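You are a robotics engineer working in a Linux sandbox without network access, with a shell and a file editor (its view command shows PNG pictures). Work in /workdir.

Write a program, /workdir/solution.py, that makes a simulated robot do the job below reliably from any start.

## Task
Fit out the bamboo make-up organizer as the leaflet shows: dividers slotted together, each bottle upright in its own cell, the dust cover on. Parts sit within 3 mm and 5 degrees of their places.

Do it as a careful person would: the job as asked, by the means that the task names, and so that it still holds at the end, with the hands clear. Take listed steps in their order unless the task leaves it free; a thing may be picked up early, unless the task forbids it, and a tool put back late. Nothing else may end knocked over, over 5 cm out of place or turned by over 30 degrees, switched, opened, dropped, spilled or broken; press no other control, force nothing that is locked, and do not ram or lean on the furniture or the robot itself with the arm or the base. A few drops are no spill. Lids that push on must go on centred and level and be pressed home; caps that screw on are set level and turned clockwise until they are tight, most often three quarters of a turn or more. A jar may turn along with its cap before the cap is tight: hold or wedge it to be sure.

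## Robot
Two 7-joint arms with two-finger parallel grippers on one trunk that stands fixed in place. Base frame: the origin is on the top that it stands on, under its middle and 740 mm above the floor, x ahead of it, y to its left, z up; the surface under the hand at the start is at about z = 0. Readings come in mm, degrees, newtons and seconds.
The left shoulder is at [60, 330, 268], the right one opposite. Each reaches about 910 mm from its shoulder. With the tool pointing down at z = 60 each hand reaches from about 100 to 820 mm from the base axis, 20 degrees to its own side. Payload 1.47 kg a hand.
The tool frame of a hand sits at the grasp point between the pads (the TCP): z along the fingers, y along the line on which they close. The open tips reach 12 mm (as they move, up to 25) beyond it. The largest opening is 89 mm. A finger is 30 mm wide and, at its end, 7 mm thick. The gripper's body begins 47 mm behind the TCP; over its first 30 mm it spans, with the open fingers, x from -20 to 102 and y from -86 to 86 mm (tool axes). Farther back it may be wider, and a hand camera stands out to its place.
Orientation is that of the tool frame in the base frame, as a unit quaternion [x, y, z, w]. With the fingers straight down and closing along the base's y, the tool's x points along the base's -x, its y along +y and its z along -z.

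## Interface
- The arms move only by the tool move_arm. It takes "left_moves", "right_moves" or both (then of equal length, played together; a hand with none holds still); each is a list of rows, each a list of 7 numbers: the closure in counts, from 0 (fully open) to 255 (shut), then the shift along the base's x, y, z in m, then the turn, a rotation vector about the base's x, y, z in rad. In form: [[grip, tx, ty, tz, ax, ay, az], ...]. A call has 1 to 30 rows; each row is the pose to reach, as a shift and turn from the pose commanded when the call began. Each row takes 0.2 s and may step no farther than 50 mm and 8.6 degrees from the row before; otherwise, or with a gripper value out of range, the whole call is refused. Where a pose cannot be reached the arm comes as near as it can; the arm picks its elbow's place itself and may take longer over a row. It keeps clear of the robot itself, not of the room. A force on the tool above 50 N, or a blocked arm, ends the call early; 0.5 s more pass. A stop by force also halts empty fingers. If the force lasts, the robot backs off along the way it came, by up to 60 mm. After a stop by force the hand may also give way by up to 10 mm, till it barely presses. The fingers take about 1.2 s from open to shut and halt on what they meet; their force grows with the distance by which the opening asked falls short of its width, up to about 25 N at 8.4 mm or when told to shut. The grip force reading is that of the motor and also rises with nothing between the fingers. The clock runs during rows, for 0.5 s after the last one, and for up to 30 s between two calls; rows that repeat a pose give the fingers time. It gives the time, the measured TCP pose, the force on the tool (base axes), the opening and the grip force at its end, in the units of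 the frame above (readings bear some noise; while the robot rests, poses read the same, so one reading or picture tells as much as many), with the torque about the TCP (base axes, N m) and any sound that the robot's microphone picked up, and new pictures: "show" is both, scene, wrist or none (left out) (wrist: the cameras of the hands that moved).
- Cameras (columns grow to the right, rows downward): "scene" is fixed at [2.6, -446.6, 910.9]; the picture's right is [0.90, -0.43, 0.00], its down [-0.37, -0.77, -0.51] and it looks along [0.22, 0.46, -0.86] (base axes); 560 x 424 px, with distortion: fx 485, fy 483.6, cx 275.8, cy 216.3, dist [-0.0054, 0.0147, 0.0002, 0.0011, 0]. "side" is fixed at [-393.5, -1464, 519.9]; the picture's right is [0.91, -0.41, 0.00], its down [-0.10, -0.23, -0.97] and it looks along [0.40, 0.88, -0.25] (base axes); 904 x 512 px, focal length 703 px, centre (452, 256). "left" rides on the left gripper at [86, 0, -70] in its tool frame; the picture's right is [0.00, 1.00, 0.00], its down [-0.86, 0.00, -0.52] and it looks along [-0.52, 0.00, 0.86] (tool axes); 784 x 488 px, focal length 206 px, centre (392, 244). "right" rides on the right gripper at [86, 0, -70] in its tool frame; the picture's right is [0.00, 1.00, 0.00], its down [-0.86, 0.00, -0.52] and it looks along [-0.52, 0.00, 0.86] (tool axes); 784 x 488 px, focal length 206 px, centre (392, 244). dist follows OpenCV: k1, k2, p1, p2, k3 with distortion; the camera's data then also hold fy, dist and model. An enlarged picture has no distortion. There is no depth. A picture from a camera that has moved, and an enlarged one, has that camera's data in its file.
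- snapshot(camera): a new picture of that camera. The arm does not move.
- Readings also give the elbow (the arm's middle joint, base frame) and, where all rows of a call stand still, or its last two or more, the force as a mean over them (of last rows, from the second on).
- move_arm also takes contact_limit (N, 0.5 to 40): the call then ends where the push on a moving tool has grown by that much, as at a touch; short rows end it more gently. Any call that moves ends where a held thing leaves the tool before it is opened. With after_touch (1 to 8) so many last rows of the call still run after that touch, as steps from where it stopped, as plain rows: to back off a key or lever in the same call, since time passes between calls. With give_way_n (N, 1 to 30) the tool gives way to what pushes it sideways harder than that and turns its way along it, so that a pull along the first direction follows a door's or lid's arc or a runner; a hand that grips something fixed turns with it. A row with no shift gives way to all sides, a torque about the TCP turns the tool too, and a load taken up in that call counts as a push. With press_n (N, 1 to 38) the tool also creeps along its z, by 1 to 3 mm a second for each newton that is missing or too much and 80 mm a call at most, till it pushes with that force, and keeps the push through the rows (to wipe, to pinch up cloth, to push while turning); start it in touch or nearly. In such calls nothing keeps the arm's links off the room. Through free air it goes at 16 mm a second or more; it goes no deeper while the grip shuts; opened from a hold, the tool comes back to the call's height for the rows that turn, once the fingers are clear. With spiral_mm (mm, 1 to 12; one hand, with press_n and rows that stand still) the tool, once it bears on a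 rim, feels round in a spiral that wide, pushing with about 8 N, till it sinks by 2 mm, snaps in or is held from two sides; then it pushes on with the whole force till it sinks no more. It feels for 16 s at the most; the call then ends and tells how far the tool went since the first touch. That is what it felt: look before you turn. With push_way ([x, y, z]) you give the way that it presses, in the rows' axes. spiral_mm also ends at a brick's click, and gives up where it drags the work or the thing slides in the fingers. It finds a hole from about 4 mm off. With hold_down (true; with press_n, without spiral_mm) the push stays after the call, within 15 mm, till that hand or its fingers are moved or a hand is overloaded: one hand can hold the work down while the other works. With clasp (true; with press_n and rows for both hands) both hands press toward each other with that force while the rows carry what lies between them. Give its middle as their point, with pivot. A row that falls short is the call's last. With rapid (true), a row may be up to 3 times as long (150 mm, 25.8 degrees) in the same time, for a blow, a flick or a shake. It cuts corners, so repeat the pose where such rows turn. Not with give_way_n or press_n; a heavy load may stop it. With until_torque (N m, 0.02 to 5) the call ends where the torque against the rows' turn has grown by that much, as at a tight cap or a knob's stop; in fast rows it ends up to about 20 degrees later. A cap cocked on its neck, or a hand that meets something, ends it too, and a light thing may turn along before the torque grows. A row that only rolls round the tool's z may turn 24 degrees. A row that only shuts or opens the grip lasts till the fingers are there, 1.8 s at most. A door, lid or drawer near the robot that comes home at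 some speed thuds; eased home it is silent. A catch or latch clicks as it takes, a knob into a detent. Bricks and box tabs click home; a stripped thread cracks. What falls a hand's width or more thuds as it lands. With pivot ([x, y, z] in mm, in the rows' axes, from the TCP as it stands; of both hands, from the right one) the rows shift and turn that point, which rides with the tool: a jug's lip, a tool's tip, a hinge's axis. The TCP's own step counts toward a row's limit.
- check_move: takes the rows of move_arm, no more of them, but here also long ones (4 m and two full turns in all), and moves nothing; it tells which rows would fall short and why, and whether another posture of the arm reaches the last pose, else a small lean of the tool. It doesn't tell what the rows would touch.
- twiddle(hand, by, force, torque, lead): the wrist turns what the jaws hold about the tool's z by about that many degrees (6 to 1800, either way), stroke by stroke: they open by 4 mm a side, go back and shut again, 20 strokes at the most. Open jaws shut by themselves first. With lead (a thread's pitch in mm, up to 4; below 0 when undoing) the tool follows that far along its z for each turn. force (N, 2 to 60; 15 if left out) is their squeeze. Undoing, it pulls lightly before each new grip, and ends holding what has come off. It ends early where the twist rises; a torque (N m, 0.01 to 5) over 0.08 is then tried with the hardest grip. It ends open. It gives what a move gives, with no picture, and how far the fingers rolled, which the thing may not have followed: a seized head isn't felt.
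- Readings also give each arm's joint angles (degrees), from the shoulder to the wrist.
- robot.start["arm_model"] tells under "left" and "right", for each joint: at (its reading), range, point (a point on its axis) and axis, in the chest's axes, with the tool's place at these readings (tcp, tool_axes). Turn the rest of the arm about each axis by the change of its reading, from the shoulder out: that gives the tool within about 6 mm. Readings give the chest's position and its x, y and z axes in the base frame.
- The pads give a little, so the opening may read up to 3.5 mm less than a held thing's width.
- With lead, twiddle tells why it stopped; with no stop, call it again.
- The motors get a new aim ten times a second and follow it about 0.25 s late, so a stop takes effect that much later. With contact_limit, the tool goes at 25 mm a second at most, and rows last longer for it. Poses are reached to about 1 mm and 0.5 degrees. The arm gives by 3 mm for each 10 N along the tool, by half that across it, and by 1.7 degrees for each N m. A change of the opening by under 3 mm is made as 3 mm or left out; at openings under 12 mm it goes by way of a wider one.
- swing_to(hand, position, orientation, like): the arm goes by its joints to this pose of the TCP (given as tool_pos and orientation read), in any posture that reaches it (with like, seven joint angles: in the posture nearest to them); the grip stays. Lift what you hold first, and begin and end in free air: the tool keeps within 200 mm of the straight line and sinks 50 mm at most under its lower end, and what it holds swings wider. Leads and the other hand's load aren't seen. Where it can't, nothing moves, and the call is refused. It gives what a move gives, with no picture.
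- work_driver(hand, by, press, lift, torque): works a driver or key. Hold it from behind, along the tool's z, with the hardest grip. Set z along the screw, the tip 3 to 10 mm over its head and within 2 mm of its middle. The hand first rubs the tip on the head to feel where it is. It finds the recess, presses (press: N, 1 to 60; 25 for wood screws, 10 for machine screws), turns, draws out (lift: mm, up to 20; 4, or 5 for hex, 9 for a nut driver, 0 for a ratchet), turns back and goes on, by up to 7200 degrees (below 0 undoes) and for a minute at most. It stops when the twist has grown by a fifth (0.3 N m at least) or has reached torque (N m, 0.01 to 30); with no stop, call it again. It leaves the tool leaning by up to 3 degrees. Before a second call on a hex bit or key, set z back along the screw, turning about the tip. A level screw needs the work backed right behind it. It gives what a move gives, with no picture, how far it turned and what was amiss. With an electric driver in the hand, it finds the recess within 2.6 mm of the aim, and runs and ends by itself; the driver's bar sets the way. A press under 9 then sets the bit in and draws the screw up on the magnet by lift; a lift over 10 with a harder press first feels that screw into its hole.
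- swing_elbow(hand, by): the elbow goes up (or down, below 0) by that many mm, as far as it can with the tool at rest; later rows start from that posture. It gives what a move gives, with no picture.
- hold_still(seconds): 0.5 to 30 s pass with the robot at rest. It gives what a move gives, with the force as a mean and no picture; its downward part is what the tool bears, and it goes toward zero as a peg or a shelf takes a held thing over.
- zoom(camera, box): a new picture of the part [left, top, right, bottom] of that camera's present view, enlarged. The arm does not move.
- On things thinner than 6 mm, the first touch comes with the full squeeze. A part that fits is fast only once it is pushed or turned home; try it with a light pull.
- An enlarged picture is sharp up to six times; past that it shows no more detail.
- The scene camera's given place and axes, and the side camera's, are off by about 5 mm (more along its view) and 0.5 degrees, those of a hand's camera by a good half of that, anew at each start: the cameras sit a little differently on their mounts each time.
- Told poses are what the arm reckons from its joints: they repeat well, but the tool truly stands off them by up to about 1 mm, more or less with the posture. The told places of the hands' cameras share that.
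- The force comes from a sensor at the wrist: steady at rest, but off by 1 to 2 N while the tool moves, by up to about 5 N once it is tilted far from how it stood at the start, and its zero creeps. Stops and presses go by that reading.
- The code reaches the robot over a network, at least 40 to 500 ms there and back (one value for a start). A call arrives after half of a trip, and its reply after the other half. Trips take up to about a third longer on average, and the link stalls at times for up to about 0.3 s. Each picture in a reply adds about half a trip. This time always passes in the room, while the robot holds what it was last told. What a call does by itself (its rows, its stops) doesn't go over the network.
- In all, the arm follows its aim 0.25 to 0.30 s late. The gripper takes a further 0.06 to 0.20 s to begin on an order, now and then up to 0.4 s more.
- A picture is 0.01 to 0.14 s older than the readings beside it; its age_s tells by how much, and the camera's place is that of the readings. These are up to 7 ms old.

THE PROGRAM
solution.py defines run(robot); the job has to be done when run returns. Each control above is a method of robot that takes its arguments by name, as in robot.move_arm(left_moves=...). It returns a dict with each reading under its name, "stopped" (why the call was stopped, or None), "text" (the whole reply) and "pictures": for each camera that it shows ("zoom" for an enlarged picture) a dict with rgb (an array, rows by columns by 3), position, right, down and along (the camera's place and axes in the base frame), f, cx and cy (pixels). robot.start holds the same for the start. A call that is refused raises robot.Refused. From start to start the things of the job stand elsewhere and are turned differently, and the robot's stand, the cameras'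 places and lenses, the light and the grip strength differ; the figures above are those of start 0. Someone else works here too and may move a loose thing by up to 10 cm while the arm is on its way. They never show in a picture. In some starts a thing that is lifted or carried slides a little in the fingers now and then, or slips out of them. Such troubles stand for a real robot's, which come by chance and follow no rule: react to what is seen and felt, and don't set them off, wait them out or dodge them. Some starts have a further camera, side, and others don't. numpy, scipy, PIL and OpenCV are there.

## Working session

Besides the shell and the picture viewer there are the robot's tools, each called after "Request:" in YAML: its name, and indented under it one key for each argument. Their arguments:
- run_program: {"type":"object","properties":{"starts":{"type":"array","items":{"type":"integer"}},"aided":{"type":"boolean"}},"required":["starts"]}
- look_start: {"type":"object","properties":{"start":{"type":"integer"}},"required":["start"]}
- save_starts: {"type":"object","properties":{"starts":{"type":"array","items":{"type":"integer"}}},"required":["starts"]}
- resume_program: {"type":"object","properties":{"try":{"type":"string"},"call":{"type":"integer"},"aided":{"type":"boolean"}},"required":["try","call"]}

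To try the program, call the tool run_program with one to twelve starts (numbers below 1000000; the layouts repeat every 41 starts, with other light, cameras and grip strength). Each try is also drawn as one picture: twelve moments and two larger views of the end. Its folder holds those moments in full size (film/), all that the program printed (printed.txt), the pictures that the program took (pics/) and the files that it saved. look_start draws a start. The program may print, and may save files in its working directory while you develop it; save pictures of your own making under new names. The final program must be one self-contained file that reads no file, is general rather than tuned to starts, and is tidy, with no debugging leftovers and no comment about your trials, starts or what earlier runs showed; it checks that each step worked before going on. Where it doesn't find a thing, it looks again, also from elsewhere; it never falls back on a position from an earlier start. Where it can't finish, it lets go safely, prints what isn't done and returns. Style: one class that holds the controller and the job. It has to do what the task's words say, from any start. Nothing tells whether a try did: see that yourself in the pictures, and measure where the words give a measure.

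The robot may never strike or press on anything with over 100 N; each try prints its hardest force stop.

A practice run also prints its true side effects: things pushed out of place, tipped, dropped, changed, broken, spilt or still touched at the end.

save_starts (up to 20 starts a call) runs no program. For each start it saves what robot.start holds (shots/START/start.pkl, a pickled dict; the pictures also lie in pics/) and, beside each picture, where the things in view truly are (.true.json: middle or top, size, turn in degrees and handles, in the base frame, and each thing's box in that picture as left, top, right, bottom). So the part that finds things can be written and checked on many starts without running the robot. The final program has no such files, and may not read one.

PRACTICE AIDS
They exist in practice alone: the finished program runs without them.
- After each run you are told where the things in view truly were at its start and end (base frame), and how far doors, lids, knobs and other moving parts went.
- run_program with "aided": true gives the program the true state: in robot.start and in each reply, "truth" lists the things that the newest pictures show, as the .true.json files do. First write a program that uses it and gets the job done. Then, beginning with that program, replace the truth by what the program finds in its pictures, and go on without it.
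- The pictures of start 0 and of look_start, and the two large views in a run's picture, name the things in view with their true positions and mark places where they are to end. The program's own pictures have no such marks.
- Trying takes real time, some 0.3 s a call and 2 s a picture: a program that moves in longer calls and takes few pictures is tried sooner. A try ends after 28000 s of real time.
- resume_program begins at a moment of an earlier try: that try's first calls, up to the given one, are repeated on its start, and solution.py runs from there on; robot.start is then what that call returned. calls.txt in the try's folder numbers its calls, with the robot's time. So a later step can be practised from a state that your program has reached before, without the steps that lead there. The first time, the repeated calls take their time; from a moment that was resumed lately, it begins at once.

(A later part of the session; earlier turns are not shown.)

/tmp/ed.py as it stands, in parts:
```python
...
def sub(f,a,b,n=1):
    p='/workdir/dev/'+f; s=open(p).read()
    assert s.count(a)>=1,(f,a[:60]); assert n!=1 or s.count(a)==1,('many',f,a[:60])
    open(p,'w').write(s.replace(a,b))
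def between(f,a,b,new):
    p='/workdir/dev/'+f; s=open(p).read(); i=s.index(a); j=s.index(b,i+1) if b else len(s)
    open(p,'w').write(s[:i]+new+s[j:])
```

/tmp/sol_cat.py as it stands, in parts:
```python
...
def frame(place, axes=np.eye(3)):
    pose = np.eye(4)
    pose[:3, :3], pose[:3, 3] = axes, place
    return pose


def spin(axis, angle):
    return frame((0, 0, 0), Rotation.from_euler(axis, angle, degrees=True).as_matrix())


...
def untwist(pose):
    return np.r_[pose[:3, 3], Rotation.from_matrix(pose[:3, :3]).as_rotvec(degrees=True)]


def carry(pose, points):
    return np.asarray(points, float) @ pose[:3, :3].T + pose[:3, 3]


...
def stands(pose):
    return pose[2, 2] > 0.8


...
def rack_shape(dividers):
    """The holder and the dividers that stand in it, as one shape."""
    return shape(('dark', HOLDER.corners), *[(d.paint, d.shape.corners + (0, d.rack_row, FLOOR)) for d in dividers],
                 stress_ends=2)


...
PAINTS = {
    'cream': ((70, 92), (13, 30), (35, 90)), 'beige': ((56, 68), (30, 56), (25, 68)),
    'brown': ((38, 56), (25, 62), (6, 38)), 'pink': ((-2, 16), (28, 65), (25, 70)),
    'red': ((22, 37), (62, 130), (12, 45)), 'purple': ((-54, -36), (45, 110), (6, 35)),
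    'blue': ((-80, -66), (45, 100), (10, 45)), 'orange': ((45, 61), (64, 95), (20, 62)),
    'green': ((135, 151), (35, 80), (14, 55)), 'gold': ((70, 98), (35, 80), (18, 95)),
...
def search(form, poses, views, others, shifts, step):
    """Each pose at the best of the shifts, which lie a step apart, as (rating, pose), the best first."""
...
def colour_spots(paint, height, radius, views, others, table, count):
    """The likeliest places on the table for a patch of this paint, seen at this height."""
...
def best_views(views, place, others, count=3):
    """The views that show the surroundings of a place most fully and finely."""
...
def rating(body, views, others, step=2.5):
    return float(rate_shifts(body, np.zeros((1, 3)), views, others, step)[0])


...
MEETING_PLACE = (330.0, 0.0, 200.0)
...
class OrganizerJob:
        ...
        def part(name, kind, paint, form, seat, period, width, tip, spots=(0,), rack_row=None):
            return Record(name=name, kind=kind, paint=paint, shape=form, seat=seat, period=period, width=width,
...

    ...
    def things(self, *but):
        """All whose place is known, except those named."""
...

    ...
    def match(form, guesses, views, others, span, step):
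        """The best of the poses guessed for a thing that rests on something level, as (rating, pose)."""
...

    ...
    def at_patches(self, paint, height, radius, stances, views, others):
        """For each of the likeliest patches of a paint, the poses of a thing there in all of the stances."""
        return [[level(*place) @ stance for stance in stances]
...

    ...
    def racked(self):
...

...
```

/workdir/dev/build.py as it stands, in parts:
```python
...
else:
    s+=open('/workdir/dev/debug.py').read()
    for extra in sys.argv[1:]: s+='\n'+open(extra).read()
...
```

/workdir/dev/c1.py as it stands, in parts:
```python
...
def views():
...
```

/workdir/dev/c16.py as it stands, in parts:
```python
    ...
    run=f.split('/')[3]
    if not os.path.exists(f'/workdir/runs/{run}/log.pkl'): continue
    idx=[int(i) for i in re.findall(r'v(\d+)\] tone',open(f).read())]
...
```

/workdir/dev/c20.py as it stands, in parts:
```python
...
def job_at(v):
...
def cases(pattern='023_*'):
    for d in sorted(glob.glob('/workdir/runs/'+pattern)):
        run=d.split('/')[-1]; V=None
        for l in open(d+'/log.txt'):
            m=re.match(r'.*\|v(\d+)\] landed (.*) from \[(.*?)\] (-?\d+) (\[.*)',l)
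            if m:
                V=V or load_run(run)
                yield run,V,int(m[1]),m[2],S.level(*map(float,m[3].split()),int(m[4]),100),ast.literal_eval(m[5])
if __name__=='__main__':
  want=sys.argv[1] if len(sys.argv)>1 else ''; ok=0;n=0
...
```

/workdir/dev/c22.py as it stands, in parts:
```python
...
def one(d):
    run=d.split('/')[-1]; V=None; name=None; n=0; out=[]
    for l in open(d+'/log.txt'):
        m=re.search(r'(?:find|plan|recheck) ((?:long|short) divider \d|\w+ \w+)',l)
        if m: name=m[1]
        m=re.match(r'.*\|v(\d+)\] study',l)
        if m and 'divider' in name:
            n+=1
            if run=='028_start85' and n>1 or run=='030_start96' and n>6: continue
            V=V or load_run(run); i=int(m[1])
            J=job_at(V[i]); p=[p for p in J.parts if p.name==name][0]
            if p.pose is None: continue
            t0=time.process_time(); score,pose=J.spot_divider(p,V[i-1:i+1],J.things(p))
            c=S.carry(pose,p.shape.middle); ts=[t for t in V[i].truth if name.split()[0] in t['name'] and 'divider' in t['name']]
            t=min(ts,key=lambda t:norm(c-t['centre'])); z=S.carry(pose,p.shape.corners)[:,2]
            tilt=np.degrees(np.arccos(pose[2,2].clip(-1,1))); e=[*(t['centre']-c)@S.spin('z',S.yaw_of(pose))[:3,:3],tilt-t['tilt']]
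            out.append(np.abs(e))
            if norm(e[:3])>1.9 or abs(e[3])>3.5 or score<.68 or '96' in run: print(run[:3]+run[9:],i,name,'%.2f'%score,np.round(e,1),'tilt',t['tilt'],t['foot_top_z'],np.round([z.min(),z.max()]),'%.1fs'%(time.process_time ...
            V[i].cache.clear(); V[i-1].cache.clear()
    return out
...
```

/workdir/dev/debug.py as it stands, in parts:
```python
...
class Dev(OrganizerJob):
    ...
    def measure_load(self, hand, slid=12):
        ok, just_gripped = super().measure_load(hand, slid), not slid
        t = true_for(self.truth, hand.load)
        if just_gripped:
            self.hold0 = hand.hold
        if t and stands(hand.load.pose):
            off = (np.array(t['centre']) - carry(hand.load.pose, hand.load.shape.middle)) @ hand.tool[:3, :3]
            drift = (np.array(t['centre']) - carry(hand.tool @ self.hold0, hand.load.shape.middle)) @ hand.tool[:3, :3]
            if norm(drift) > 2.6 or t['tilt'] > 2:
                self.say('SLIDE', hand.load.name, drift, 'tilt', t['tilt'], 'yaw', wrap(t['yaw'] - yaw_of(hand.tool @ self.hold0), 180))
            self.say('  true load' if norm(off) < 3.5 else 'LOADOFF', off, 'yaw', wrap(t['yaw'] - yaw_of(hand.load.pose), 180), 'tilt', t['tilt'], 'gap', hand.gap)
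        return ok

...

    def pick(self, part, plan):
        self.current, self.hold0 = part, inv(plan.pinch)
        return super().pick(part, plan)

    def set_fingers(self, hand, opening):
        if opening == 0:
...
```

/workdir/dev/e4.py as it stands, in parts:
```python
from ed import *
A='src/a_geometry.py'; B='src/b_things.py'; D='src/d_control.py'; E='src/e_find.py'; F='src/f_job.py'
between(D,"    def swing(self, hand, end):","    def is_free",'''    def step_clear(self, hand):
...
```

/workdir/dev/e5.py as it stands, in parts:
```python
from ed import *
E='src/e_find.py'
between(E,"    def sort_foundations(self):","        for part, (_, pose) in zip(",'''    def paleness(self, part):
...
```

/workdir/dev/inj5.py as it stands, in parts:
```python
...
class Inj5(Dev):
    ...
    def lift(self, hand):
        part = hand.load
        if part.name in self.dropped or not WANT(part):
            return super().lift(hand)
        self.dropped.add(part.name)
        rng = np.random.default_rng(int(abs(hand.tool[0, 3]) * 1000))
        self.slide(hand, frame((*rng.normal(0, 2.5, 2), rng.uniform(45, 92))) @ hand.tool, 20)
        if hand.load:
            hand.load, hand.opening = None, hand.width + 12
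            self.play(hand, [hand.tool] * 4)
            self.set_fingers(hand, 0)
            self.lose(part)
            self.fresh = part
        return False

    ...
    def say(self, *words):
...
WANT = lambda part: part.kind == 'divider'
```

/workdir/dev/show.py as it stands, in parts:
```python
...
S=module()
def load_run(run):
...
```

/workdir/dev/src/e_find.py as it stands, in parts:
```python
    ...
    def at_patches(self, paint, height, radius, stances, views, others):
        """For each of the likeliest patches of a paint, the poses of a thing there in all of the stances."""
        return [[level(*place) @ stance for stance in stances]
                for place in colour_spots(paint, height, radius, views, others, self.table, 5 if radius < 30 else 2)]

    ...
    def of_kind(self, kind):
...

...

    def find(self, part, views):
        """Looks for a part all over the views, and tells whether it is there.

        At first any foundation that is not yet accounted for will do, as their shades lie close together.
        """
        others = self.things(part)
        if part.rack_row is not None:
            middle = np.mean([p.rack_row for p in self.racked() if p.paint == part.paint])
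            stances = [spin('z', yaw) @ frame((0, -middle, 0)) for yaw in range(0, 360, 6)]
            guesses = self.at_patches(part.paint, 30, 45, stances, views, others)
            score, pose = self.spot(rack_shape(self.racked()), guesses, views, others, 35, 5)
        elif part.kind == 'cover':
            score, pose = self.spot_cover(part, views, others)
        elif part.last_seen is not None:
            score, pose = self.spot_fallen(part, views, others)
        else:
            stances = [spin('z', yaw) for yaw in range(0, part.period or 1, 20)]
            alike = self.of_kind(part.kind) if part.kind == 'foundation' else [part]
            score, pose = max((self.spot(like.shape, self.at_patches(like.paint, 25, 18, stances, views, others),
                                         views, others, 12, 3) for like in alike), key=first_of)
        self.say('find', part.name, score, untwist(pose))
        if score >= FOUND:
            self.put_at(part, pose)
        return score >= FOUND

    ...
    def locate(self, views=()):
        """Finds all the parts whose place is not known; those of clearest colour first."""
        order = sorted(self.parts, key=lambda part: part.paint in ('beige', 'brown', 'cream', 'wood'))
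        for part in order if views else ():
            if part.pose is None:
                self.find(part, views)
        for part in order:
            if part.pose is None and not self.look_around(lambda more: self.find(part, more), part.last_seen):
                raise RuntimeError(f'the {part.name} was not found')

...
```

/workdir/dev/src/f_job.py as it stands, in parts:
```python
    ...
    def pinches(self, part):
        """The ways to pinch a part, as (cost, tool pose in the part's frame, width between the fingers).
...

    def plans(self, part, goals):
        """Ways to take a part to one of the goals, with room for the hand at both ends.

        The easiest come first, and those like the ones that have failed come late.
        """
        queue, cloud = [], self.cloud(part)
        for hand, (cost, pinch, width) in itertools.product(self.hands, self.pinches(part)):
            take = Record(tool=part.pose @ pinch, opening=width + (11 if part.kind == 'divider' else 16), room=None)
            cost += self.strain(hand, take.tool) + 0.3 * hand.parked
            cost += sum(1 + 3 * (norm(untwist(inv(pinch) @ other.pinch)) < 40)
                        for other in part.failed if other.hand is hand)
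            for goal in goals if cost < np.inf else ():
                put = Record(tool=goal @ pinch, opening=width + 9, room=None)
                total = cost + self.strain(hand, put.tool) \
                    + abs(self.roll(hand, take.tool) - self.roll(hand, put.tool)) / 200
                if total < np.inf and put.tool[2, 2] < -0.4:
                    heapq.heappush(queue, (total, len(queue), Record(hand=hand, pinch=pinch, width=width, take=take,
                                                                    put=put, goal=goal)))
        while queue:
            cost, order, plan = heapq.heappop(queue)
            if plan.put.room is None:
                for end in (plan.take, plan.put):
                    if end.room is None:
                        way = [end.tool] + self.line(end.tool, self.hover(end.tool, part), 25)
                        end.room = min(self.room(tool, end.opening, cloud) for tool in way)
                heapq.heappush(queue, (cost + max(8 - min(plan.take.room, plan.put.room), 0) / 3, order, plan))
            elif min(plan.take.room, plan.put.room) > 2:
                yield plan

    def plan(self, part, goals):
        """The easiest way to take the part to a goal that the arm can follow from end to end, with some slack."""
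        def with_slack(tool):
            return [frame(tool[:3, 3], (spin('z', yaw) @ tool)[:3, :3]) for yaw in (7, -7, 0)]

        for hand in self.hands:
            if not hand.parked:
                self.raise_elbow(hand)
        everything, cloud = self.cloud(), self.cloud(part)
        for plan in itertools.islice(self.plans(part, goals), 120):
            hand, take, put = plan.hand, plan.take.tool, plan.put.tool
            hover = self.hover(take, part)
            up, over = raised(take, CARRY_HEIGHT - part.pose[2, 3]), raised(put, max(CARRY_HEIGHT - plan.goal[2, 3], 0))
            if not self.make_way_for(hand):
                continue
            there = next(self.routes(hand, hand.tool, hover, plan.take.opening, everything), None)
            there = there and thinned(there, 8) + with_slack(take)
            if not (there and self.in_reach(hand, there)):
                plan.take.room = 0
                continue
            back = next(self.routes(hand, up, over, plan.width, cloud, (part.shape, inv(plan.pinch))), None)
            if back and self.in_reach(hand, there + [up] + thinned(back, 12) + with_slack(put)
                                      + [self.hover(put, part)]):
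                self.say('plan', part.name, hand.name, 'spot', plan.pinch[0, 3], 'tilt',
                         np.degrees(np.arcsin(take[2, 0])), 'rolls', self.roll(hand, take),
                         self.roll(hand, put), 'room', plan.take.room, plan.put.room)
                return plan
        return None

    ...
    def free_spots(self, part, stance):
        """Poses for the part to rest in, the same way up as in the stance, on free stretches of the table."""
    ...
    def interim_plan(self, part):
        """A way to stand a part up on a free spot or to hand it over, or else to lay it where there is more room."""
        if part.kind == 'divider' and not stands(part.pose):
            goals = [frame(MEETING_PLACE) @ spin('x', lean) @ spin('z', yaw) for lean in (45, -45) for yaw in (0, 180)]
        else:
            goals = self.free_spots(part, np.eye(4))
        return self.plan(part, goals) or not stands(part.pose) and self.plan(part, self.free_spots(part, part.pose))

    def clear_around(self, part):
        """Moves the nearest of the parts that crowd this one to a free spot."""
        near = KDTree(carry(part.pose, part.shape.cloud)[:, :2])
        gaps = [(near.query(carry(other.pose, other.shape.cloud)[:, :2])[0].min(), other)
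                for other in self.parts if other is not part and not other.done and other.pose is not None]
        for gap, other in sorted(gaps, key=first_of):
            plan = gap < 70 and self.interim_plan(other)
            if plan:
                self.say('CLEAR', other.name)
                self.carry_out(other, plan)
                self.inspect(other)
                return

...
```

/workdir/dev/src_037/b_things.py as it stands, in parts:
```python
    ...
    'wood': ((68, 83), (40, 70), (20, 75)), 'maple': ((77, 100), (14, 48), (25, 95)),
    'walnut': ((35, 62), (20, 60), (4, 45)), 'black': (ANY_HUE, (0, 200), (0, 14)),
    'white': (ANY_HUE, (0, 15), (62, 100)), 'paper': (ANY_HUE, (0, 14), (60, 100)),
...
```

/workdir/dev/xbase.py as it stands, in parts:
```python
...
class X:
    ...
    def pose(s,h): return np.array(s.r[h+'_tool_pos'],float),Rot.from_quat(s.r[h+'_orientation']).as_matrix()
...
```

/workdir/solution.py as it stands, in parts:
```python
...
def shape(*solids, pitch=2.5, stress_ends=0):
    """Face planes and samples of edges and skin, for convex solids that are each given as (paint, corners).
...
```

```bash
cd /workdir/dev && cat > /tmp/e3.py <<'E'
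from ed import *
sub('src/b_things.py',"'walnut': ((35, 62), (20, 60), (4, 45))","'walnut': ((35, 62), (20, 80), (4, 45))")
sub('src/e_find.py',"self.table, 5 if radius < 30 else 2)]","self.table, 5 if radius < 30 else 3)]")
sub('src/f_job.py',"    def plans(self, part, goals):","    def plans(self, part, goals, pinches):")
sub('src/f_job.py',"itertools.product(self.hands, self.pinches(part)):","itertools.product(self.hands, pinches):")
sub('src/f_job.py',"    def plan(self, part, goals):","    def plan(self, part, goals, pinches=None):")
sub('src/f_job.py',"itertools.islice(self.plans(part, goals), 120):","itertools.islice(self.plans(part, goals, pinches or self.pinches(part)), 120):")
between('src/f_job.py',"        if part.kind == 'divider' and not stands(part.pose):\n            goals = [frame(MEET","    def clear_around","""        if part.kind == 'divider' and not stands(part.pose):
            goals = [frame(MEETING_PLACE) @ spin('x', lean) @ spin('z', yaw) for lean in (45, -45) for yaw in (0, 180)]
            plan = self.plan(part, goals, [way for way in self.pinches(part) if abs(way[1][2, 2]) < 0.26])
        else:
            plan = self.plan(part, self.free_spots(part, np.eye(4)))
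        return plan or not stands(part.pose) and self.plan(part, self.free_spots(part, part.pose))

""")
E
PYTHONPATH=. python3 /tmp/e3.py
cat > c32.py <<'E'
from c20 import *
from multiprocessing import Pool
def one(d):
    run=d.split('/')[-1]
    m=re.search(r'\|v(\d+)\] find long divider 1',open(d+'/log.txt').read())
    if not m: return
    V=load_run(run); i=int(m[1]); J=job_at(V[i+1]); want=J.holder.pose; J.holder.pose=None
    for p in J.parts: p.pose=None
    J.say=lambda *w: out.extend(w); out=[]
    for v in V[:i+1]: v.mount=Record(pose=[u for u in V[:i+2] if u.hand==v.hand][-1].mount.pose)
    J.find(J.parts[0],V[:i+1])
    spots=S.colour_spots('walnut',30,45,V[:i+1],J.things(*J.parts,J.holder),J.table,3)
    rank=int(np.argmin([norm(s-want[:2,3]) for s in spots]))
    return '%s %.2f %.0f r%d'%(run[:3]+'/'+run[9:],out[2],norm(S.untwist(inv(want)@J.holder.pose)) if J.holder.pose is not None else -1,rank)
if __name__=='__main__':
    ds=[d for d in sorted(glob.glob('/workdir/runs/03[017]*')+glob.glob('/workdir/runs/02[358]*')) if glob.glob(d+'/log.pkl')]
    print(len(ds)); print(' | '.join(str(r) for r in Pool(2).map(one,ds,1)))
E
timeout 570 python3 c32.py
```

```text
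42
023/0 0.62 1 r1 | 023/42 0.57 4 r2 | 023/45 0.52 6 r1 | 023/46 0.72 1 r1 | 023/52 0.55 3 r1 | 023/60 0.53 2 r2 | 025/0 0.64 0 r2 | 025/42 0.67 0 r2 | 025/45 0.63 4 r1 | 025/46 0.71 1 r1 | 025/52 0.66 0 r1 | 025/60 0.61 0 r2 | 028/61 0.71 6 r1 | 028/79 0.55 2 r2 | 028/80 0.52 0 r1 | 028/83 0.60 2 r0 | 028/84 0.68 1 r0 | 028/85 0.64 0 r1 | 028/86 0.44 -1 r1 | 028/87 0.66 0 r1 | 030/100 0.67 0 r1 | 030/79 0.57 2 r1 | 030/94 0.66 0 r2 | 030/95 0.65 0 r1 | 030/96 0.52 5 r0 | 030/97 0.67 1 r1 | 030/98 0.52 3 r0 | 030/99 0.69 0 r1 | 031/101 0.50 -1 r0 | 031/102 0.69 3 r1 | 031/103 0.69 0 r1 | 031/104 0.54 0 r0 | 031/105 0.61 2 r1 | 031/106 0.66 0 r2 | 031/94 0.65 0 r1 | 031/96 0.51 5 r0 | 037/107 0.60 2 r1 | 037/108 0.59 0 r1 | 037/109 0.69 0 r1 | 037/110 0.60 0 r0 | 037/111 0.64 0 r2 | 037/112 0.58 0 r0
```

```bash
cd /workdir/dev && cat > /tmp/e4.py <<'E'
from ed import *
sub('src/e_find.py',"key=lambda part: part.paint in ('beige', 'brown', 'cream', 'wood'))","key=lambda part: part.kind not in ('lacquer', 'serum'))")
E
PYTHONPATH=. python3 /tmp/e4.py
cat > c32.py <<'E'
from c20 import *
from multiprocessing import Pool
def one(d):
    run=d.split('/')[-1]
    m=re.search(r'\|v(\d+)\] find long divider 1',open(d+'/log.txt').read())
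    if not m: return
    V=load_run(run); i=int(m[1]); J=job_at(V[i+1]); want=J.holder.pose; J.holder.pose=None; wants={p.name:p.pose for p in J.parts}
    for p in J.parts: p.pose=None
    J.say=lambda *w: out.append(w[2]); out=[]
    for v in V[:i+1]: v.mount=Record(pose=[u for u in V[:i+2] if u.hand==v.hand][-1].mount.pose)
    bad=[]
    for p in J.parts[7:13]:
        J.find(p,V[:i+1])
        if wants[p.name] is not None and (p.pose is None or norm(p.pose[:2,3]-wants[p.name][:2,3])>8): bad.append('%s %.2f'%(p.name,out[-1]))
    spots=S.colour_spots('walnut',30,45,V[:i+1],J.things(),J.table,3)
    J.find(J.parts[0],V[:i+1])
    rank=int(np.argmin([norm(s-want[:2,3]) for s in spots]))
    return '%s %.2f %.0f r%d %s'%(run[:3]+'/'+run[9:],out[-1],norm(S.untwist(inv(want)@J.holder.pose)) if J.holder.pose is not None else -1,rank,bad or '')
if __name__=='__main__':
    ds=[d for d in sorted(glob.glob('/workdir/runs/03[017]*')+glob.glob('/workdir/runs/028*')) if glob.glob(d+'/log.pkl')]
    print(len(ds)); print(' | '.join(str(r) for r in Pool(2).map(one,ds,1)))
E
timeout 570 python3 c32.py
```

```text
30
028/61 0.71 6 r1  | 028/79 0.55 2 r2  | 028/80 0.52 0 r1  | 028/83 0.60 2 r0  | 028/84 0.68 1 r0  | 028/85 0.64 0 r1  | 028/86 0.44 -1 r1  | 028/87 0.66 0 r1  | 030/100 0.67 0 r1  | 030/79 0.57 2 r1  | 030/94 0.66 0 r2  | 030/95 0.65 0 r1  | 030/96 0.52 5 r0  | 030/97 0.67 1 r1 ['purple lacquer 0.45', 'blue serum 0.48'] | 030/98 0.52 3 r0  | 030/99 0.69 0 r1  | 031/101 0.50 -1 r0  | 031/102 0.69 3 r1  | 031/103 0.69 0 r1  | 031/104 0.54 0 r0  | 031/105 0.61 2 r1  | 031/106 0.66 0 r2  | 031/94 0.65 0 r1  | 031/96 0.51 5 r0  | 037/107 0.60 2 r1  | 037/108 0.59 0 r1  | 037/109 0.69 0 r1  | 037/110 0.60 0 r0 ['green serum 0.46'] | 037/111 0.64 0 r2  | 037/112 0.58 0 r0 
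```

```bash
cd /workdir/dev && cat > c33.py <<'E'
from c20 import *
for run in ('037_start111','030_start94','031_start106','028_start86','031_start101'):
    d='/workdir/runs/'+run
    m=re.search(r'\|v(\d+)\] find long divider 1 (.*)',open(d+'/log.txt').read())
    V=load_run(run); i=int(m[1]); J=job_at(V[i+1]); want=J.holder.pose; J.holder.pose=None
    allp={p.name:p.pose for p in J.parts if p.pose is not None}; allp['tray']=J.tray.pose
    for p in J.parts[:7]+J.parts[13:]: p.pose=None
    for v in V[:i+1]: v.mount=Record(pose=[u for u in V[:i+2] if u.hand==v.hand][-1].mount.pose)
    print(run,m[2][:5])
    for hi in (60,80):
        S.PAINTS['walnut']=((35,62),(20,hi),(4,45))
        spots=S.colour_spots('walnut',30,45,V[:i+1],J.things(),J.table,4)
        print('  ',hi,[(s.round().astype(int).tolist(),*min((round(norm(s-q[:2,3])),n[:9]) for n,q in allp.items())) for s in spots])
E
timeout 570 python3 c33.py
```

```text
037_start111 0.64 
   60 [([367, -102], 5, 'beige fou'), ([250, 303], 24, 'long divi'), ([349, -273], 15, 'brown fou'), ([232, 375], 55, 'long divi')]
   80 [([367, -102], 5, 'beige fou'), ([349, -273], 15, 'brown fou'), ([250, 303], 24, 'long divi'), ([232, 375], 55, 'long divi')]
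030_start94 0.66 
   60 [([448, -102], 10, 'cream fou'), ([178, 321], 16, 'long divi'), ([466, -237], 7, 'brown fou'), ([187, 249], 72, 'long divi')]
   80 [([466, -237], 7, 'brown fou'), ([448, -102], 10, 'cream fou'), ([178, 321], 16, 'long divi'), ([187, 249], 72, 'long divi')]
031_start106 0.66 
   60 [([196, -102], 6, 'beige fou'), ([250, 195], 24, 'long divi'), ([349, -300], 4, 'brown fou'), ([241, 123], 53, 'long divi')]
   80 [([349, -300], 4, 'brown fou'), ([196, -102], 6, 'beige fou'), ([250, 186], 16, 'long divi'), ([241, 114], 62, 'long divi')]
028_start86 0.70 
   60 [([160, -372], 4, 'brown fou'), ([241, 231], 37, 'long divi'), ([214, -3], 8, 'beige fou'), ([268, 303], 46, 'long divi')]
   80 [([160, -372], 4, 'brown fou'), ([250, 240], 24, 'long divi'), ([214, -3], 8, 'beige fou'), ([268, 312], 55, 'long divi')]
031_start101 0.70 
   60 [([214, 213], 28, 'long divi'), ([223, 285], 55, 'long divi'), ([484, -165], 11, 'beige fou'), ([277, -336], 9, 'brown fou')]
   80 [([223, 222], 16, 'long divi'), ([277, -336], 9, 'brown fou'), ([484, -165], 11, 'beige fou'), ([223, 294], 63, 'long divi')]
```

```bash
cd /workdir/dev && cat > c33.py <<'E'
from c20 import *
for run in ('028_start86','031_start101','030_start96','028_start80'):
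    d='/workdir/runs/'+run
    m=re.search(r'\|v(\d+)\] find long divider 1 (.*)',open(d+'/log.txt').read())
    V=load_run(run); i=int(m[1]); J=job_at(V[i+1]); want=J.holder.pose
    for v in V[:i+1]: v.mount=Record(pose=[u for u in V[:i+2] if u.hand==v.hand][-1].mount.pose)
    print(run,m[2][:5]); views=V[:i+1]
    for hi in (60,80):
        for p in J.parts: p.pose=None
        J.holder.pose=None; O=J.things()
        S.PAINTS['walnut']=((35,62),(20,hi),(4,45))
        stances = [S.spin('z', yaw) @ S.frame((0, 40, 0)) for yaw in range(0, 360, 6)]
        form=S.rack_shape(J.racked()); out=[]
        for g in J.at_patches('walnut',30,45,stances,views,O):
            sc,pose=J.match(form,g,views,O,35,5)
            out.append(('%.2f'%sc,S.untwist(inv(want)@pose)[[0,1,5]].round().tolist(),[views.index(v) if 0 else [k for k,u in enumerate(views) if u is v][0] for v in S.best_views(views,S.carry(g[0],form.middle),O)]))
        print('  ',hi,out, 'true %.2f'%S.rating(Record(shape=form,pose=want),S.best_views(views,want[:3,3],O),O))
E
timeout 570 python3 c33.py
```

```text
028_start86 0.70 
   60 [('0.15', [640.0, -12.0, 160.0], [7, 9, 6]), ('0.46', [2.0, 4.0, -1.0], [3, 2, 5]), ('0.16', [322.0, 20.0, -43.0], [12, 15, 17])] true 0.52
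   80 [('0.15', [640.0, -12.0, 160.0], [7, 9, 6]), ('0.44', [-1.0, 2.0, -2.0], [3, 2, 5]), ('0.16', [322.0, 20.0, -43.0], [12, 15, 17])] true 0.52
031_start101 0.70 
   60 [('0.50', [-2.0, 1.0, -3.0], [4, 3, 6]), ('0.44', [-19.0, 3.0, 1.0], [4, 3, 2]), ('0.19', [348.0, 334.0, 2.0], [16, 7, 5])] true 0.53
   80 [('0.50', [-1.0, 1.0, 2.0], [4, 3, 6]), ('0.14', [525.0, 104.0, 20.0], [9, 7, 8]), ('0.20', [342.0, 318.0, 14.0], [16, 7, 5])] true 0.54
030_start96 0.67 
   60 [('0.54', [2.0, -1.0, -2.0], [18, 4, 3]), ('0.10', [472.0, -332.0, -170.0], [11, 8, 9]), ('0.15', [478.0, 42.0, -38.0], [5, 7, 6])] true 0.47
   80 [('0.52', [5.0, 0.0, -2.0], [18, 4, 3]), ('0.11', [472.0, -332.0, -170.0], [11, 8, 9]), ('0.39', [-21.0, -1.0, -3.0], [4, 3, 2])] true 0.47
028_start80 0.52 
   60 [('0.14', [424.0, -226.0, -125.0], [12, 10, 9]), ('0.51', [4.0, -1.0, -0.0], [3, 2, 0]), ('0.54', [-6.0, -2.0, -3.0], [2, 0, 3])] true 0.51
   80 [('0.15', [395.0, -234.0, 169.0], [12, 10, 9]), ('0.52', [-0.0, 0.0, 0.0], [3, 2, 0]), ('0.48', [-17.0, -1.0, -4.0], [2, 0, 3])] true 0.51
```

```bash
cd /workdir/dev && cat > /tmp/e5.py <<'E'
from ed import *
sub('src/e_find.py',"key=lambda part: part.kind not in ('lacquer', 'serum'))","key=lambda part: part.paint in ('beige', 'brown', 'cream', 'wood'))")
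sub('src/e_find.py',"self.table, 5 if radius < 30 else 3)]","self.table, 5 if radius < 30 else 4)]")
sub('inj5.py',"""        if part.name in self.dropped or not WANT(part):
""","""        loose = [p for p in self.of_kind('divider') if p is not part and p.rack_row is None and not p.done]
        if part.name in self.dropped or not WANT(part) or loose or not self.was_racked:
""")
sub('inj5.py',"    def find(self, part, views):","""    def pick(self, part, plan):
        self.was_racked = part.rack_row is not None
        return super().pick(part, plan)

    def find(self, part, views):""")
sub('debug.py',"""        if t and stands(hand.load.pose):
""","""        if t and not stands(hand.load.pose):
            self.say('  true lying', t['centre'], carry(hand.load.pose, hand.load.shape.middle), 'tilt', t['tilt'], np.degrees(np.arccos(hand.load.pose[2, 2].clip(-1, 1))))
        if t and stands(hand.load.pose):
""")
E
PYTHONPATH=. python3 /tmp/e5.py; cd ..; python3 dev/build.py dev/inj5.py; python3 -c "import ast;ast.parse(open('solution.py').read())"
```

```text
1991 lines
```

Request:
run_program:
  starts: [107,108,111,112]
  aided: true

```text
start 107: the program ran to its end; ended at 1581 s after 654 calls; force stops 0; side effects: none; picture: runs/038_start107/film.png
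truly, at the start (base frame, mm): bamboo organizer middle [280.0, 20.0, 19.0], turned -89.0 degrees; long brown divider middle [29.0, 149.0, 23.0], turned -92.0 degrees; short cream divider middle [109.0, 146.0, 23.0], turned -92.0 degrees; long brown divider middle [69.0, 148.0, 23.0], turned -92.0 degrees; short cream divider middle [149.0, 145.0, 23.0], turned -92.0 degrees; brown foundation bottle middle [28.0, -147.0, 37.0], turned 4.0 degrees; beige foundation bottle middle [245.0, -410.0, 37.0], turned 137.0 degrees; cream foundation bottle middle [251.0, -167.0, 37.0], turned -14.0 degrees; purple nail lacquer bottle middle [132.0, -194.0, 35.0], turned 90.0 degrees; red nail lacquer bottle middle [433.0, -148.0, 35.0], turned -121.0 degrees; pink nail lacquer bottle middle [256.0, -234.0, 35.0], turned 34.0 degrees; green serum bottle middle [93.0, -97.0, 39.0], turned 154.0 degrees; orange serum bottle middle [218.0, -302.0, 39.0], turned 80.0 degrees; blue serum bottle middle [411.0, -221.0, 39.0], turned -108.0 degrees; clear dust cover middle [403.0, 377.0, 55.0], turned 101.0 degrees; organizer leaflet middle [589.0, -129.0, 133.0], turned -91.0 degrees
truly, at the end (base frame, mm): bamboo organizer middle [280.0, 21.0, 19.0], turned -89.0 degrees; long brown divider middle [280.0, 51.0, 23.0], turned 1.0 degrees; short cream divider middle [254.0, 20.0, 23.0], turned -89.0 degrees; long brown divider middle [281.0, 6.0, 23.0], turned 1.0 degrees; short cream divider middle [307.0, 21.0, 23.0], turned -89.0 degrees; brown foundation bottle middle [28.0, -147.0, 37.0], turned 4.0 degrees; beige foundation bottle middle [245.0, -410.0, 37.0], turned 137.0 degrees; cream foundation bottle middle [251.0, -167.0, 37.0], turned -14.0 degrees; purple nail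 lacquer bottle middle [132.0, -194.0, 35.0], turned 90.0 degrees; red nail lacquer bottle middle [433.0, -148.0, 35.0], turned -121.0 degrees; pink nail lacquer bottle middle [256.0, -234.0, 35.0], turned 34.0 degrees; green serum bottle middle [93.0, -97.0, 39.0], turned 154.0 degrees; orange serum bottle middle [218.0, -302.0, 39.0], turned 80.0 degrees; blue serum bottle middle [411.0, -221.0, 39.0], turned -108.0 degrees; clear dust cover middle [403.0, 377.0, 55.0], turned 101.0 degrees
[ 424|c187|v37] SHORT left stopped in row 20 (left hand): the force on the tool changed by
[ 506|c210|v40] SHORT right stopped in row 19 (right hand): the force on the tool changed 
[ 612|c240|v43] SHORT right stopped in row 19 (right hand): the force on the tool changed 
[1095|c441|v71] NO PLAN short divider 1
[1137|c449|v72] SHORT left stopped in row 16 (left hand): the force on the tool changed by
END done 4 events 5 worst 481.3 mm 87 deg; bad: 10 cpu 693 MB 423

start 108: the program ran to its end; ended at 1665 s after 637 calls; force stops 0; side effects: none; picture: runs/038_start108/film.png
truly, at the start (base frame, mm): bamboo organizer middle [177.0, -11.0, 19.0], turned -13.0 degrees; long brown divider middle [152.0, 206.0, 23.0], turned -81.0 degrees; short cream divider middle [231.0, 218.0, 23.0], turned -81.0 degrees; long brown divider middle [191.0, 212.0, 23.0], turned -81.0 degrees; short cream divider middle [270.0, 225.0, 23.0], turned -81.0 degrees; brown foundation bottle middle [63.0, -238.0, 37.0], turned -170.0 degrees; beige foundation bottle middle [186.0, -198.0, 37.0], turned 48.0 degrees; cream foundation bottle middle [153.0, -286.0, 37.0], turned 25.0 degrees; purple nail lacquer bottle middle [220.0, -344.0, 35.0], turned 15.0 degrees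; red nail lacquer bottle middle [254.0, -189.0, 35.0], turned -87.0 degrees; pink nail lacquer bottle middle [369.0, 27.0, 35.0], turned 162.0 degrees; green serum bottle middle [-34.0, -119.0, 39.0], turned 45.0 degrees; orange serum bottle middle [94.0, -172.0, 39.0], turned 68.0 degrees; blue serum bottle middle [366.0, -113.0, 39.0], turned 56.0 degrees; clear dust cover middle [446.0, 289.0, 55.0], turned 54.0 degrees; organizer leaflet middle [537.0, -60.0, 133.0], turned -89.0 degrees
truly, at the end (base frame, mm): bamboo organizer middle [176.0, -11.0, 19.0], turned -13.0 degrees; long brown divider middle [147.0, -4.0, 23.0], turned -103.0 degrees; short cream divider middle [170.0, -36.0, 23.0], turned -13.0 degrees; long brown divider middle [190.0, -14.0, 23.0], turned 77.0 degrees; short cream divider middle [286.0, 222.0, 14.0], turned -81.0 degrees; brown foundation bottle middle [63.0, -238.0, 37.0], turned -170.0 degrees; beige foundation bottle middle [186.0, -198.0, 37.0], turned 48.0 degrees; cream foundation bottle middle [153.0, -286.0, 37.0], turned 25.0 degrees; purple nail lacquer bottle middle [220.0, -344.0, 35.0], turned 15.0 degrees; red nail lacquer bottle middle [254.0, -189.0, 35.0], turned -87.0 degrees; pink nail lacquer bottle middle [369.0, 27.0, 35.0], turned 162.0 degrees; green serum bottle middle [-34.0, -119.0, 39.0], turned 45.0 degrees; orange serum bottle middle [94.0, -172.0, 39.0], turned 68.0 degrees; blue serum bottle middle [366.0, -113.0, 39.0], turned 56.0 degrees; clear dust cover middle [321.0, 462.0, 55.0], turned 89.0 degrees
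Stopped: the short divider 2 would not go into its place. Not done: short divider 2, cream foundation, beige foundation, brown foundation, pink lacquer, red lacquer, purple lacquer, blue serum, orange serum, green serum, dust cover
[ 372|c196|v39] SHORT right stopped in row 1 (left hand): the held thing left the tool; th
[ 811|c385|v68] NO PLAN short divider 1
[1105|c529|v92] NO PLAN short divider 2
[1190|c569|v98] NO PLAN short divider 2
[1256|c577|v100] NO PLAN short divider 2
[1300|c585|v102] NO PLAN short divider 2
END done 3 events 13 worst 494.8 mm 78 deg; bad: 11 cpu 1291 MB 433

start 111: the program ran to its end; ended at 863 s after 465 calls; force stops 0; side effects: none; picture: runs/038_start111/film.png
truly, at the start (base frame, mm): bamboo organizer middle [210.0, 14.0, 19.0], turned 133.0 degrees; long brown divider middle [222.0, 321.0, 23.0], turned -86.0 degrees; short cream divider middle [302.0, 327.0, 23.0], turned -86.0 degrees; long brown divider middle [262.0, 324.0, 23.0], turned -86.0 degrees; short cream divider middle [342.0, 330.0, 23.0], turned -86.0 degrees; brown foundation bottle middle [370.0, -105.0, 37.0], turned -83.0 degrees; beige foundation bottle middle [355.0, -286.0, 37.0], turned -9.0 degrees; cream foundation bottle middle [301.0, 201.0, 37.0], turned 74.0 degrees; purple nail lacquer bottle middle [414.0, -16.0, 35.0], turned 134.0 degrees; red nail lacquer bottle middle [482.0, 164.0, 35.0], turned 82.0 degrees; pink nail lacquer bottle middle [431.0, -141.0, 35.0], turned -170.0 degrees; green serum bottle middle [393.0, 159.0, 39.0], turned -138.0 degrees; orange serum bottle middle [242.0, -201.0, 39.0], turned 49.0 degrees; blue serum bottle middle [138.0, -218.0, 39.0], turned 154.0 degrees; clear dust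 cover middle [500.0, 362.0, 55.0], turned -32.0 degrees; divider holder middle [282.0, 326.0, 9.0], turned -86.0 degrees
truly, at the end (base frame, mm): bamboo organizer middle [211.0, 14.0, 19.0], turned 133.0 degrees; long brown divider middle [201.0, 24.0, 23.0], turned -137.0 degrees; short cream divider middle [230.0, 31.0, 23.0], turned 133.0 degrees; long brown divider middle [232.0, -9.0, 23.0], turned -137.0 degrees; short cream divider middle [191.0, -4.0, 23.0], turned 133.0 degrees; brown foundation bottle middle [370.0, -105.0, 37.0], turned -83.0 degrees; beige foundation bottle middle [355.0, -286.0, 37.0], turned -9.0 degrees; cream foundation bottle middle [301.0, 201.0, 37.0], turned 74.0 degrees; purple nail lacquer bottle middle [414.0, -16.0, 35.0], turned 134.0 degrees; red nail lacquer bottle middle [482.0, 164.0, 35.0], turned 82.0 degrees; pink nail lacquer bottle middle [431.0, -141.0, 35.0], turned -170.0 degrees; green serum bottle middle [393.0, 159.0, 39.0], turned -138.0 degrees; orange serum bottle middle [242.0, -201.0, 39.0], turned 49.0 degrees; blue serum bottle middle [138.0, -218.0, 39.0], turned 154.0 degrees; clear dust cover middle [500.0, 362.0, 55.0], turned -32.0 degrees
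[ 635|c345|v67] SHORT left stopped in row 19 (left hand): the force on the tool changed by
END done 4 events 1 worst 452.4 mm 59 deg; bad: 10 cpu 351 MB 452

start 112: the program ran to its end; ended at 870 s after 445 calls; force stops 0; side effects: none; picture: runs/038_start112/film.png
truly, at the start (base frame, mm): bamboo organizer middle [304.0, -132.0, 19.0], turned -90.0 degrees; long brown divider middle [129.0, 164.0, 23.0], turned -125.0 degrees; short cream divider middle [194.0, 118.0, 23.0], turned -125.0 degrees; long brown divider middle [162.0, 141.0, 23.0], turned -125.0 degrees; short cream divider middle [227.0, 95.0, 23.0], turned -125.0 degrees; brown foundation bottle middle [448.0, -187.0, 37.0], turned -18.0 degrees; beige foundation bottle middle [306.0, -358.0, 37.0], turned 137.0 degrees; cream foundation bottle middle [545.0, -206.0, 37.0], turned 6.0 degrees; purple nail lacquer bottle middle [183.0, -293.0, 35.0], turned 19.0 degrees; red nail lacquer bottle middle [216.0, -2.0, 35.0], turned 65.0 degrees; pink nail lacquer bottle middle [527.0, -128.0, 35.0], turned -59.0 degrees; green serum bottle middle [510.0, -40.0, 39.0], turned 123.0 degrees; orange serum bottle middle [97.0, -177.0, 39.0], turned 140.0 degrees; blue serum bottle middle [354.0, -274.0, 39.0], turned -160.0 degrees; clear dust cover middle [534.0, 187.0, 55.0], turned 85.0 degrees; organizer leaflet middle [695.0, -165.0, 133.0], turned -90.0 degrees
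truly, at the end (base frame, mm): bamboo organizer middle [305.0, -133.0, 19.0], turned -91.0 degrees; long brown divider middle [305.0, -102.0, 23.0], turned -1.0 degrees; short cream divider middle [332.0, -133.0, 23.0], turned -91.0 degrees; long brown divider middle [305.0, -147.0, 23.0], turned 179.0 degrees; short cream divider middle [279.0, -132.0, 23.0], turned -91.0 degrees; brown foundation bottle middle [448.0, -187.0, 37.0], turned -18.0 degrees; beige foundation bottle middle [306.0, -358.0, 37.0], turned 137.0 degrees; cream foundation bottle middle [545.0, -206.0, 37.0], turned 6.0 degrees; purple nail lacquer bottle middle [183.0, -293.0, 35.0], turned 19.0 degrees; red nail lacquer bottle middle [216.0, -2.0, 35.0], turned 65.0 degrees; pink nail lacquer bottle middle [527.0, -128.0, 35.0], turned -59.0 degrees; green serum bottle middle [510.0, -40.0, 39.0], turned 123.0 degrees; orange serum bottle middle [97.0, -177.0, 39.0], turned 140.0 degrees; blue serum bottle middle [354.0, -274.0, 39.0], turned -160.0 degrees; clear dust cover middle [534.0, 187.0, 55.0], turned 85.0 degrees
[ 351|c159|v36] NO PLAN long divider 2
END done 4 events 1 worst 393.6 mm 83 deg; bad: 10 cpu 360 MB 427
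```

```bash
cd /workdir && cat > dev/lg.sh <<'E'
#!/bin/bash
# lg.sh run from_time to_time : condensed log
awk -v a=${2:-0} -v b=${3:-99999} '{t=$0; sub(/^\[ */,"",t); sub(/\|.*/,"",t); if (t+0>=a && t+0<=b) print}' /workdir/runs/$1/log.txt | grep -v "\] tray \|hook\|true load\|\] load \|calibrate\|\] stock\|\] ease \|SLIDE\|LOADOFF" | sed "s/{'name': '[a-z ]*', //; s/'size': [^]]*], //; s/'foot_top_z'/z/; s/'centre'://; s/\.0\b//g; s/  */ /g" | cut -c1-${W:-170}
E
chmod +x dev/lg.sh; echo == 107; dev/lg.sh 038_start107 380 1600 | grep -v "recheck\|true study"; echo == 108;  dev/lg.sh 038_start108 330 420; dev/lg.sh 038_start108 760 1260 | grep -v "recheck"
```

```text
== 107
[ 401|c172|v36] check: right (row 14: the arm would meet the other arm; short by 48 mm and 0 degrees; another posture of the
[ 401|c179|v36] check: right (row 8: the arm would meet the other arm; short by 55 mm and 5 degrees; another posture of the 
[ 401|c181|v36] plan long divider 2 left spot 36.45 tilt -20.07 rolls 1.63 26.69 room 7.90 100.00
[ 424|c187|v37] SHORT left stopped in row 20 (left hand): the force on the tool changed by as much as was asked; the commanded pose now lies on the row's line, as far alo
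[ 424|c187|v37] not gripped stopped in row 20 (left hand): the force on the tool changed by as much as was asked; the commanded pose now lies on the row's line, as far al
[ 428|c189|v37] NOT PICKED long divider 2
[ 437|c195|v39] study 0.74 2
[ 483|c203|v39] plan long divider 2 right spot -45.00 tilt -0.01 rolls -2.07 -34.01 room 7.64 100.00
[ 506|c210|v40] SHORT right stopped in row 19 (right hand): the force on the tool changed by as much as was asked; the commanded pose now lies on the row's line, as far a
[ 506|c210|v40] not gripped stopped in row 19 (right hand): the force on the tool changed by as much as was asked; the commanded pose now lies on the row's line, as far a
[ 509|c212|v40] NOT PICKED long divider 2
[ 542|c225|v42] study 0.74 2
[ 589|c233|v42] plan long divider 2 right spot -45.00 tilt -0.07 rolls -2.06 -34.01 room 7.66 100.00
[ 612|c240|v43] SHORT right stopped in row 19 (right hand): the force on the tool changed by as much as was asked; the commanded pose now lies on the row's line, as far a
[ 612|c240|v43] not gripped stopped in row 19 (right hand): the force on the tool changed by as much as was asked; the commanded pose now lies on the row's line, as far a
[ 615|c242|v43] NOT PICKED long divider 2
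[ 650|c255|v45] study 0.74 2
[ 695|c264|v45] check: right (row 12: the arm would meet the other arm; short by 20 mm and 0 degrees; another posture of the
[ 695|c265|v45] check: right (row 8: the arm would meet the other arm; short by 71 mm and 6 degrees; another posture of the 
[ 695|c267|v45] plan long divider 2 left spot 36.45 tilt -19.94 rolls 1.76 26.69 room 7.56 100.00
[ 725|c279|v47] grip 30.00 [ 61. -31. 40. 174. 25. 55. -16.]
[ 725|c280|v48] true lying [51, 144, 21] [ 51.57 143.95 20.38] tilt 90 90.33
[ 750|c289|v48] HANDOVER 5.20 30.00 [0.3 0.5 0.6] [ 0.5 -0.3 0.2]
[ 802|c321|v50] study 0.75 2
[ 834|c324|v50] plan long divider 2 right spot 0.00 tilt 0.00 rolls 5.20 -55.71 room 16.32 13.00
[ 855|c335|v52] grip 4.80 [-25. -4. 20. 159. 4. 25. -9.]
[ 920|c383|v59] seated 0.73 [ 0.37 0.3 1.01 -0.36 -0.49 0.26]
[ 933|c390|v59] plan short divider 1 left spot -8.00 tilt 0.00 rolls -28.30 -31.72 room 13.00 4.54
[ 956|c400|v61] grip 4.80 [111. -67. -72. 177. -71. 68. 16.]
[ 963|c404|v62] LOSE short divider 1 [150.55 146.45 78.81] [133, 148, 21], 'yaw': -92, 'tilt': 90, z: [18, 23]}
[ 966|c407|v63] landed short divider 1 from [149. 144.] -92 [([109, 146, 23], -92, 0, [8, 38]), ([133, 148, 21], -92, 90, [18, 23])]
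[ 966|c407|v63] find short divider 1 0.88 [146.72 147.76 20.5 68.27 -70.84 -70.84]
[ 982|c413|v65] study 0.86 2
[ 982|c413|v65] TWIN short divider 1
[1014|c416|v65] plan short divider 1 left spot -8.00 tilt 0.00 rolls -17.27 -31.72 room 2.18 4.54
[1034|c427|v67] grip 4.80 [111. -65. -63. 181. -64. 64. 21.]
[1037|c430|v68] LOSE short divider 1 [108.42 146.11 86.82] [109, 147, 23], 'yaw': -92, 'tilt': 0, z: [8, 38]}
[1037|c430|v68] DROP left None [-0.41 0.37 13.2 0.16 0.16 0.16] 0.00 [-0.1 0.3 0.1]
[1040|c433|v69] find short divider 1 0.78 [108.24 147.55 8. -0. 0. -91.24]
[1056|c439|v71] study 0.72 2
[1095|c441|v71] NO PLAN short divider 1
[1126|c444|v71] plan short divider 2 left spot 45.00 tilt 0.05 rolls -19.64 25.34 room 2.73 100.00
[1126|c444|v71] CLEAR short divider 2
[1137|c449|v72] SHORT left stopped in row 16 (left hand): the force on the tool changed by as much as was asked; the commanded pose now lies on the row's line, as far alo
[1137|c449|v72] not gripped stopped in row 16 (left hand): the force on the tool changed by as much as was asked; the commanded pose now lies on the row's line, as far al
[1140|c451|v72] NOT PICKED short divider 2
[1147|c457|v74] study 0.85 2
[1183|c463|v76] study 0.70 2
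[1216|c466|v76] plan short divider 1 left spot -8.00 tilt -0.01 rolls -17.35 -31.72 room 2.58 4.54
[1236|c477|v78] grip 4.80 [111. -64. -62. 181. -62. 63. 20.]
[1298|c524|v85] seated 0.62 [-0.17 -0.09 0.17 -0.38 1.21 -0.24]
[1307|c530|v87] study 0.86 2
[1353|c538|v87] check: right (row 14: the arm would meet the other arm; short by 44 mm and 0 degrees; another posture of the
[1353|c540|v87] plan short divider 2 right spot 57.00 tilt 0.07 rolls 7.36 -35.48 room 7.89 100.00
[1384|c552|v89] grip 30.00 [ 32. 18. 47. 137. -25. 33. 11.]
[1384|c553|v90] true lying [134, 148, 21] [133.93 147.78 20.65] tilt 90 90.10
[1408|c562|v90] HANDOVER 5.20 30.00 [ 1. -1. 0.] [ 0.2 0.7 -0.7]
[1461|c594|v92] study 0.76 2
[1493|c597|v92] plan short divider 2 left spot -8.00 tilt 0.02 rolls 15.33 141.81 room 16.47 4.29
[1507|c604|v94] grip 4.80 [ 19. 21. -4. 125. 2. 34. 13.]
[1569|c650|v101] seated 0.61 [-0.31 0.19 0.23 0.46 -0.09 0.14]
[1581|c654|v101] end worst 481.3 mm 87 deg; bad: 10
== 108
[ 330|c172|v36] plan long divider 2 left spot -73.50 tilt 0.24 rolls 11.78 23.48 room 6.16 76.22
[ 334|c175|v37] recheck long divider 2 0.74 [-0.01 -0.11 0.03]
[ 347|c183|v38] recheck long divider 2 0.48 [ 0.08 -0.22 -0.18]
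[ 349|c184|v38] grip 30.00 [ 54. -24. 30. 178. -42. 30. 39.]
[ 349|c185|v39] true lying [177, 211, 18] [176.45 211.81 18.86] tilt 121 121.01
[ 372|c196|v39] SHORT right stopped in row 1 (left hand): the held thing left the tool; the commanded pose is now the measured one [ 0.19 -0.22 0.53 -0.07 -0.22 -0.14] 25
[ 372|c196|v39] SOUND ['heard: thud']
[ 374|c198|v39] PUT BACK long divider 2
[ 389|c205|v39] LOSE long divider 2 [194.23 208.41 187.4 ] [147, -4, 23], 'yaw': -103, 'tilt': 0, z: [8, 38]}
[ 389|c205|v39] DROP left None [ 7.67 -54.52 -71.05 -3.77 -1.92 -3.36] 0.00 [1.2 0. 0.4]
[ 393|c208|v40] find long divider 2 0.60 [281.02 -32.68 2.5 89.77 7.55 7.55]
[ 763|c374|v65] LOSE short divider 1 [269. 220.95 80.31] [286, 222, 14], 'yaw': -81, 'tilt': 146, z: [0, 28]}
[ 766|c377|v66] landed short divider 1 from [269. 226.] -81 [([231, 218, 23], -81, 0, [8, 38]), ([286, 222, 14], -81, 146, [0, 28])]
[ 766|c377|v66] find short divider 1 0.64 [279.69 221.54 8. 0. -0. -80.31]
[ 778|c383|v68] study 0.65 2
[ 778|c383|v68] true study [-0.65 -1.05 -0.84] yaw 179.76 tilt 146 33.93
[ 811|c385|v68] NO PLAN short divider 1
[ 816|c388|v68] plan short divider 2 left spot -2.80 tilt -12.00 rolls -39.01 -25.70 room 13.00 16.00
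[ 816|c388|v68] CLEAR short divider 2
[ 833|c399|v70] grip 4.80 [ 31. -26. 10. 175. -6. 41. -36.]
[ 869|c427|v73] study 0.75 2
[ 869|c427|v73] true study [ 0.34 0.59 -0.86] yaw 0.16 tilt 0 0.15
[ 904|c433|v75] study 0.83 2
[ 904|c433|v75] true study [ 0.65 0.96 -0.6 ] yaw -0.31 tilt 145 145.74
[ 904|c433|v75] TWIN short divider 1
[ 935|c436|v75] plan short divider 1 left spot -8.00 tilt -0.08 rolls -32.85 61.06 room 16.81 4.74
[ 949|c445|v77] grip 4.80 [-17. -33. -27. 181. -27. 32. -17.]
[ 952|c448|v78] LOSE short divider 1 [240.07 440.13 85.12] [241, 441, 15], 'yaw': -1, 'tilt': 0, z: [0, 30]}
[ 952|c448|v78] DROP left None [-0.37 0.14 14.87 0.11 -0.11 -0. ] 0.00 [ 1.3 -0.3 0.5]
[ 954|c451|v79] find short divider 1 0.68 [239.59 440.59 0. -0. 0. -0.61]
[ 967|c457|v81] study 0.77 2
[ 967|c457|v81] true study [ 0.74 0.35 -0.67] yaw -0.27 tilt 0 0.15
[ 998|c460|v81] plan short divider 1 left spot -8.00 tilt -0.08 rolls -33.55 61.06 room 16.62 4.74
[1014|c471|v83] grip 4.80 [-18. -32. -26. 181. -26. 32. -17.]
[1061|c515|v88] EASE left 4.4 4.8:-1.4,0.1,3.1 4.8:-1.2,-0.3,2.9 4.8:-0.9,-0.6,3 4.8:-0.9,-0.2,2.9 5.1:2,1.2,0.8 4.4:-0.5,-0.1,4.3
[1067|c521|v90] seated 0.61 [-0.21 0.38 0.91 -0.39 0.8 -0.3 ]
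[1073|c527|v92] study 0.65 2
[1073|c527|v92] true study [-0.67 -0.88 -0.98] yaw 179.68 tilt 145 34.12
[1105|c529|v92] NO PLAN short divider 2
[1111|c532|v92] plan dust cover left spot 0.00 tilt -0.00 rolls -0.03 3.43 room 93.00 93.00
[1111|c532|v92] CLEAR dust cover
[1121|c539|v94] grip 23.70 [ 6. -5. -0. 143. -0. 42. 1.]
[1154|c567|v98] study 0.83 2
[1154|c567|v98] true study [ 0.63 0.91 -0.92] yaw -0.32 tilt 145 145.80
[1190|c569|v98] NO PLAN short divider 2
[1223|c575|v100] study 0.64 2
[1223|c575|v100] true study [-0.77 -1.03 -0.56] yaw 179.73 tilt 145 34.27
[1256|c577|v100] NO PLAN short divider 2
```

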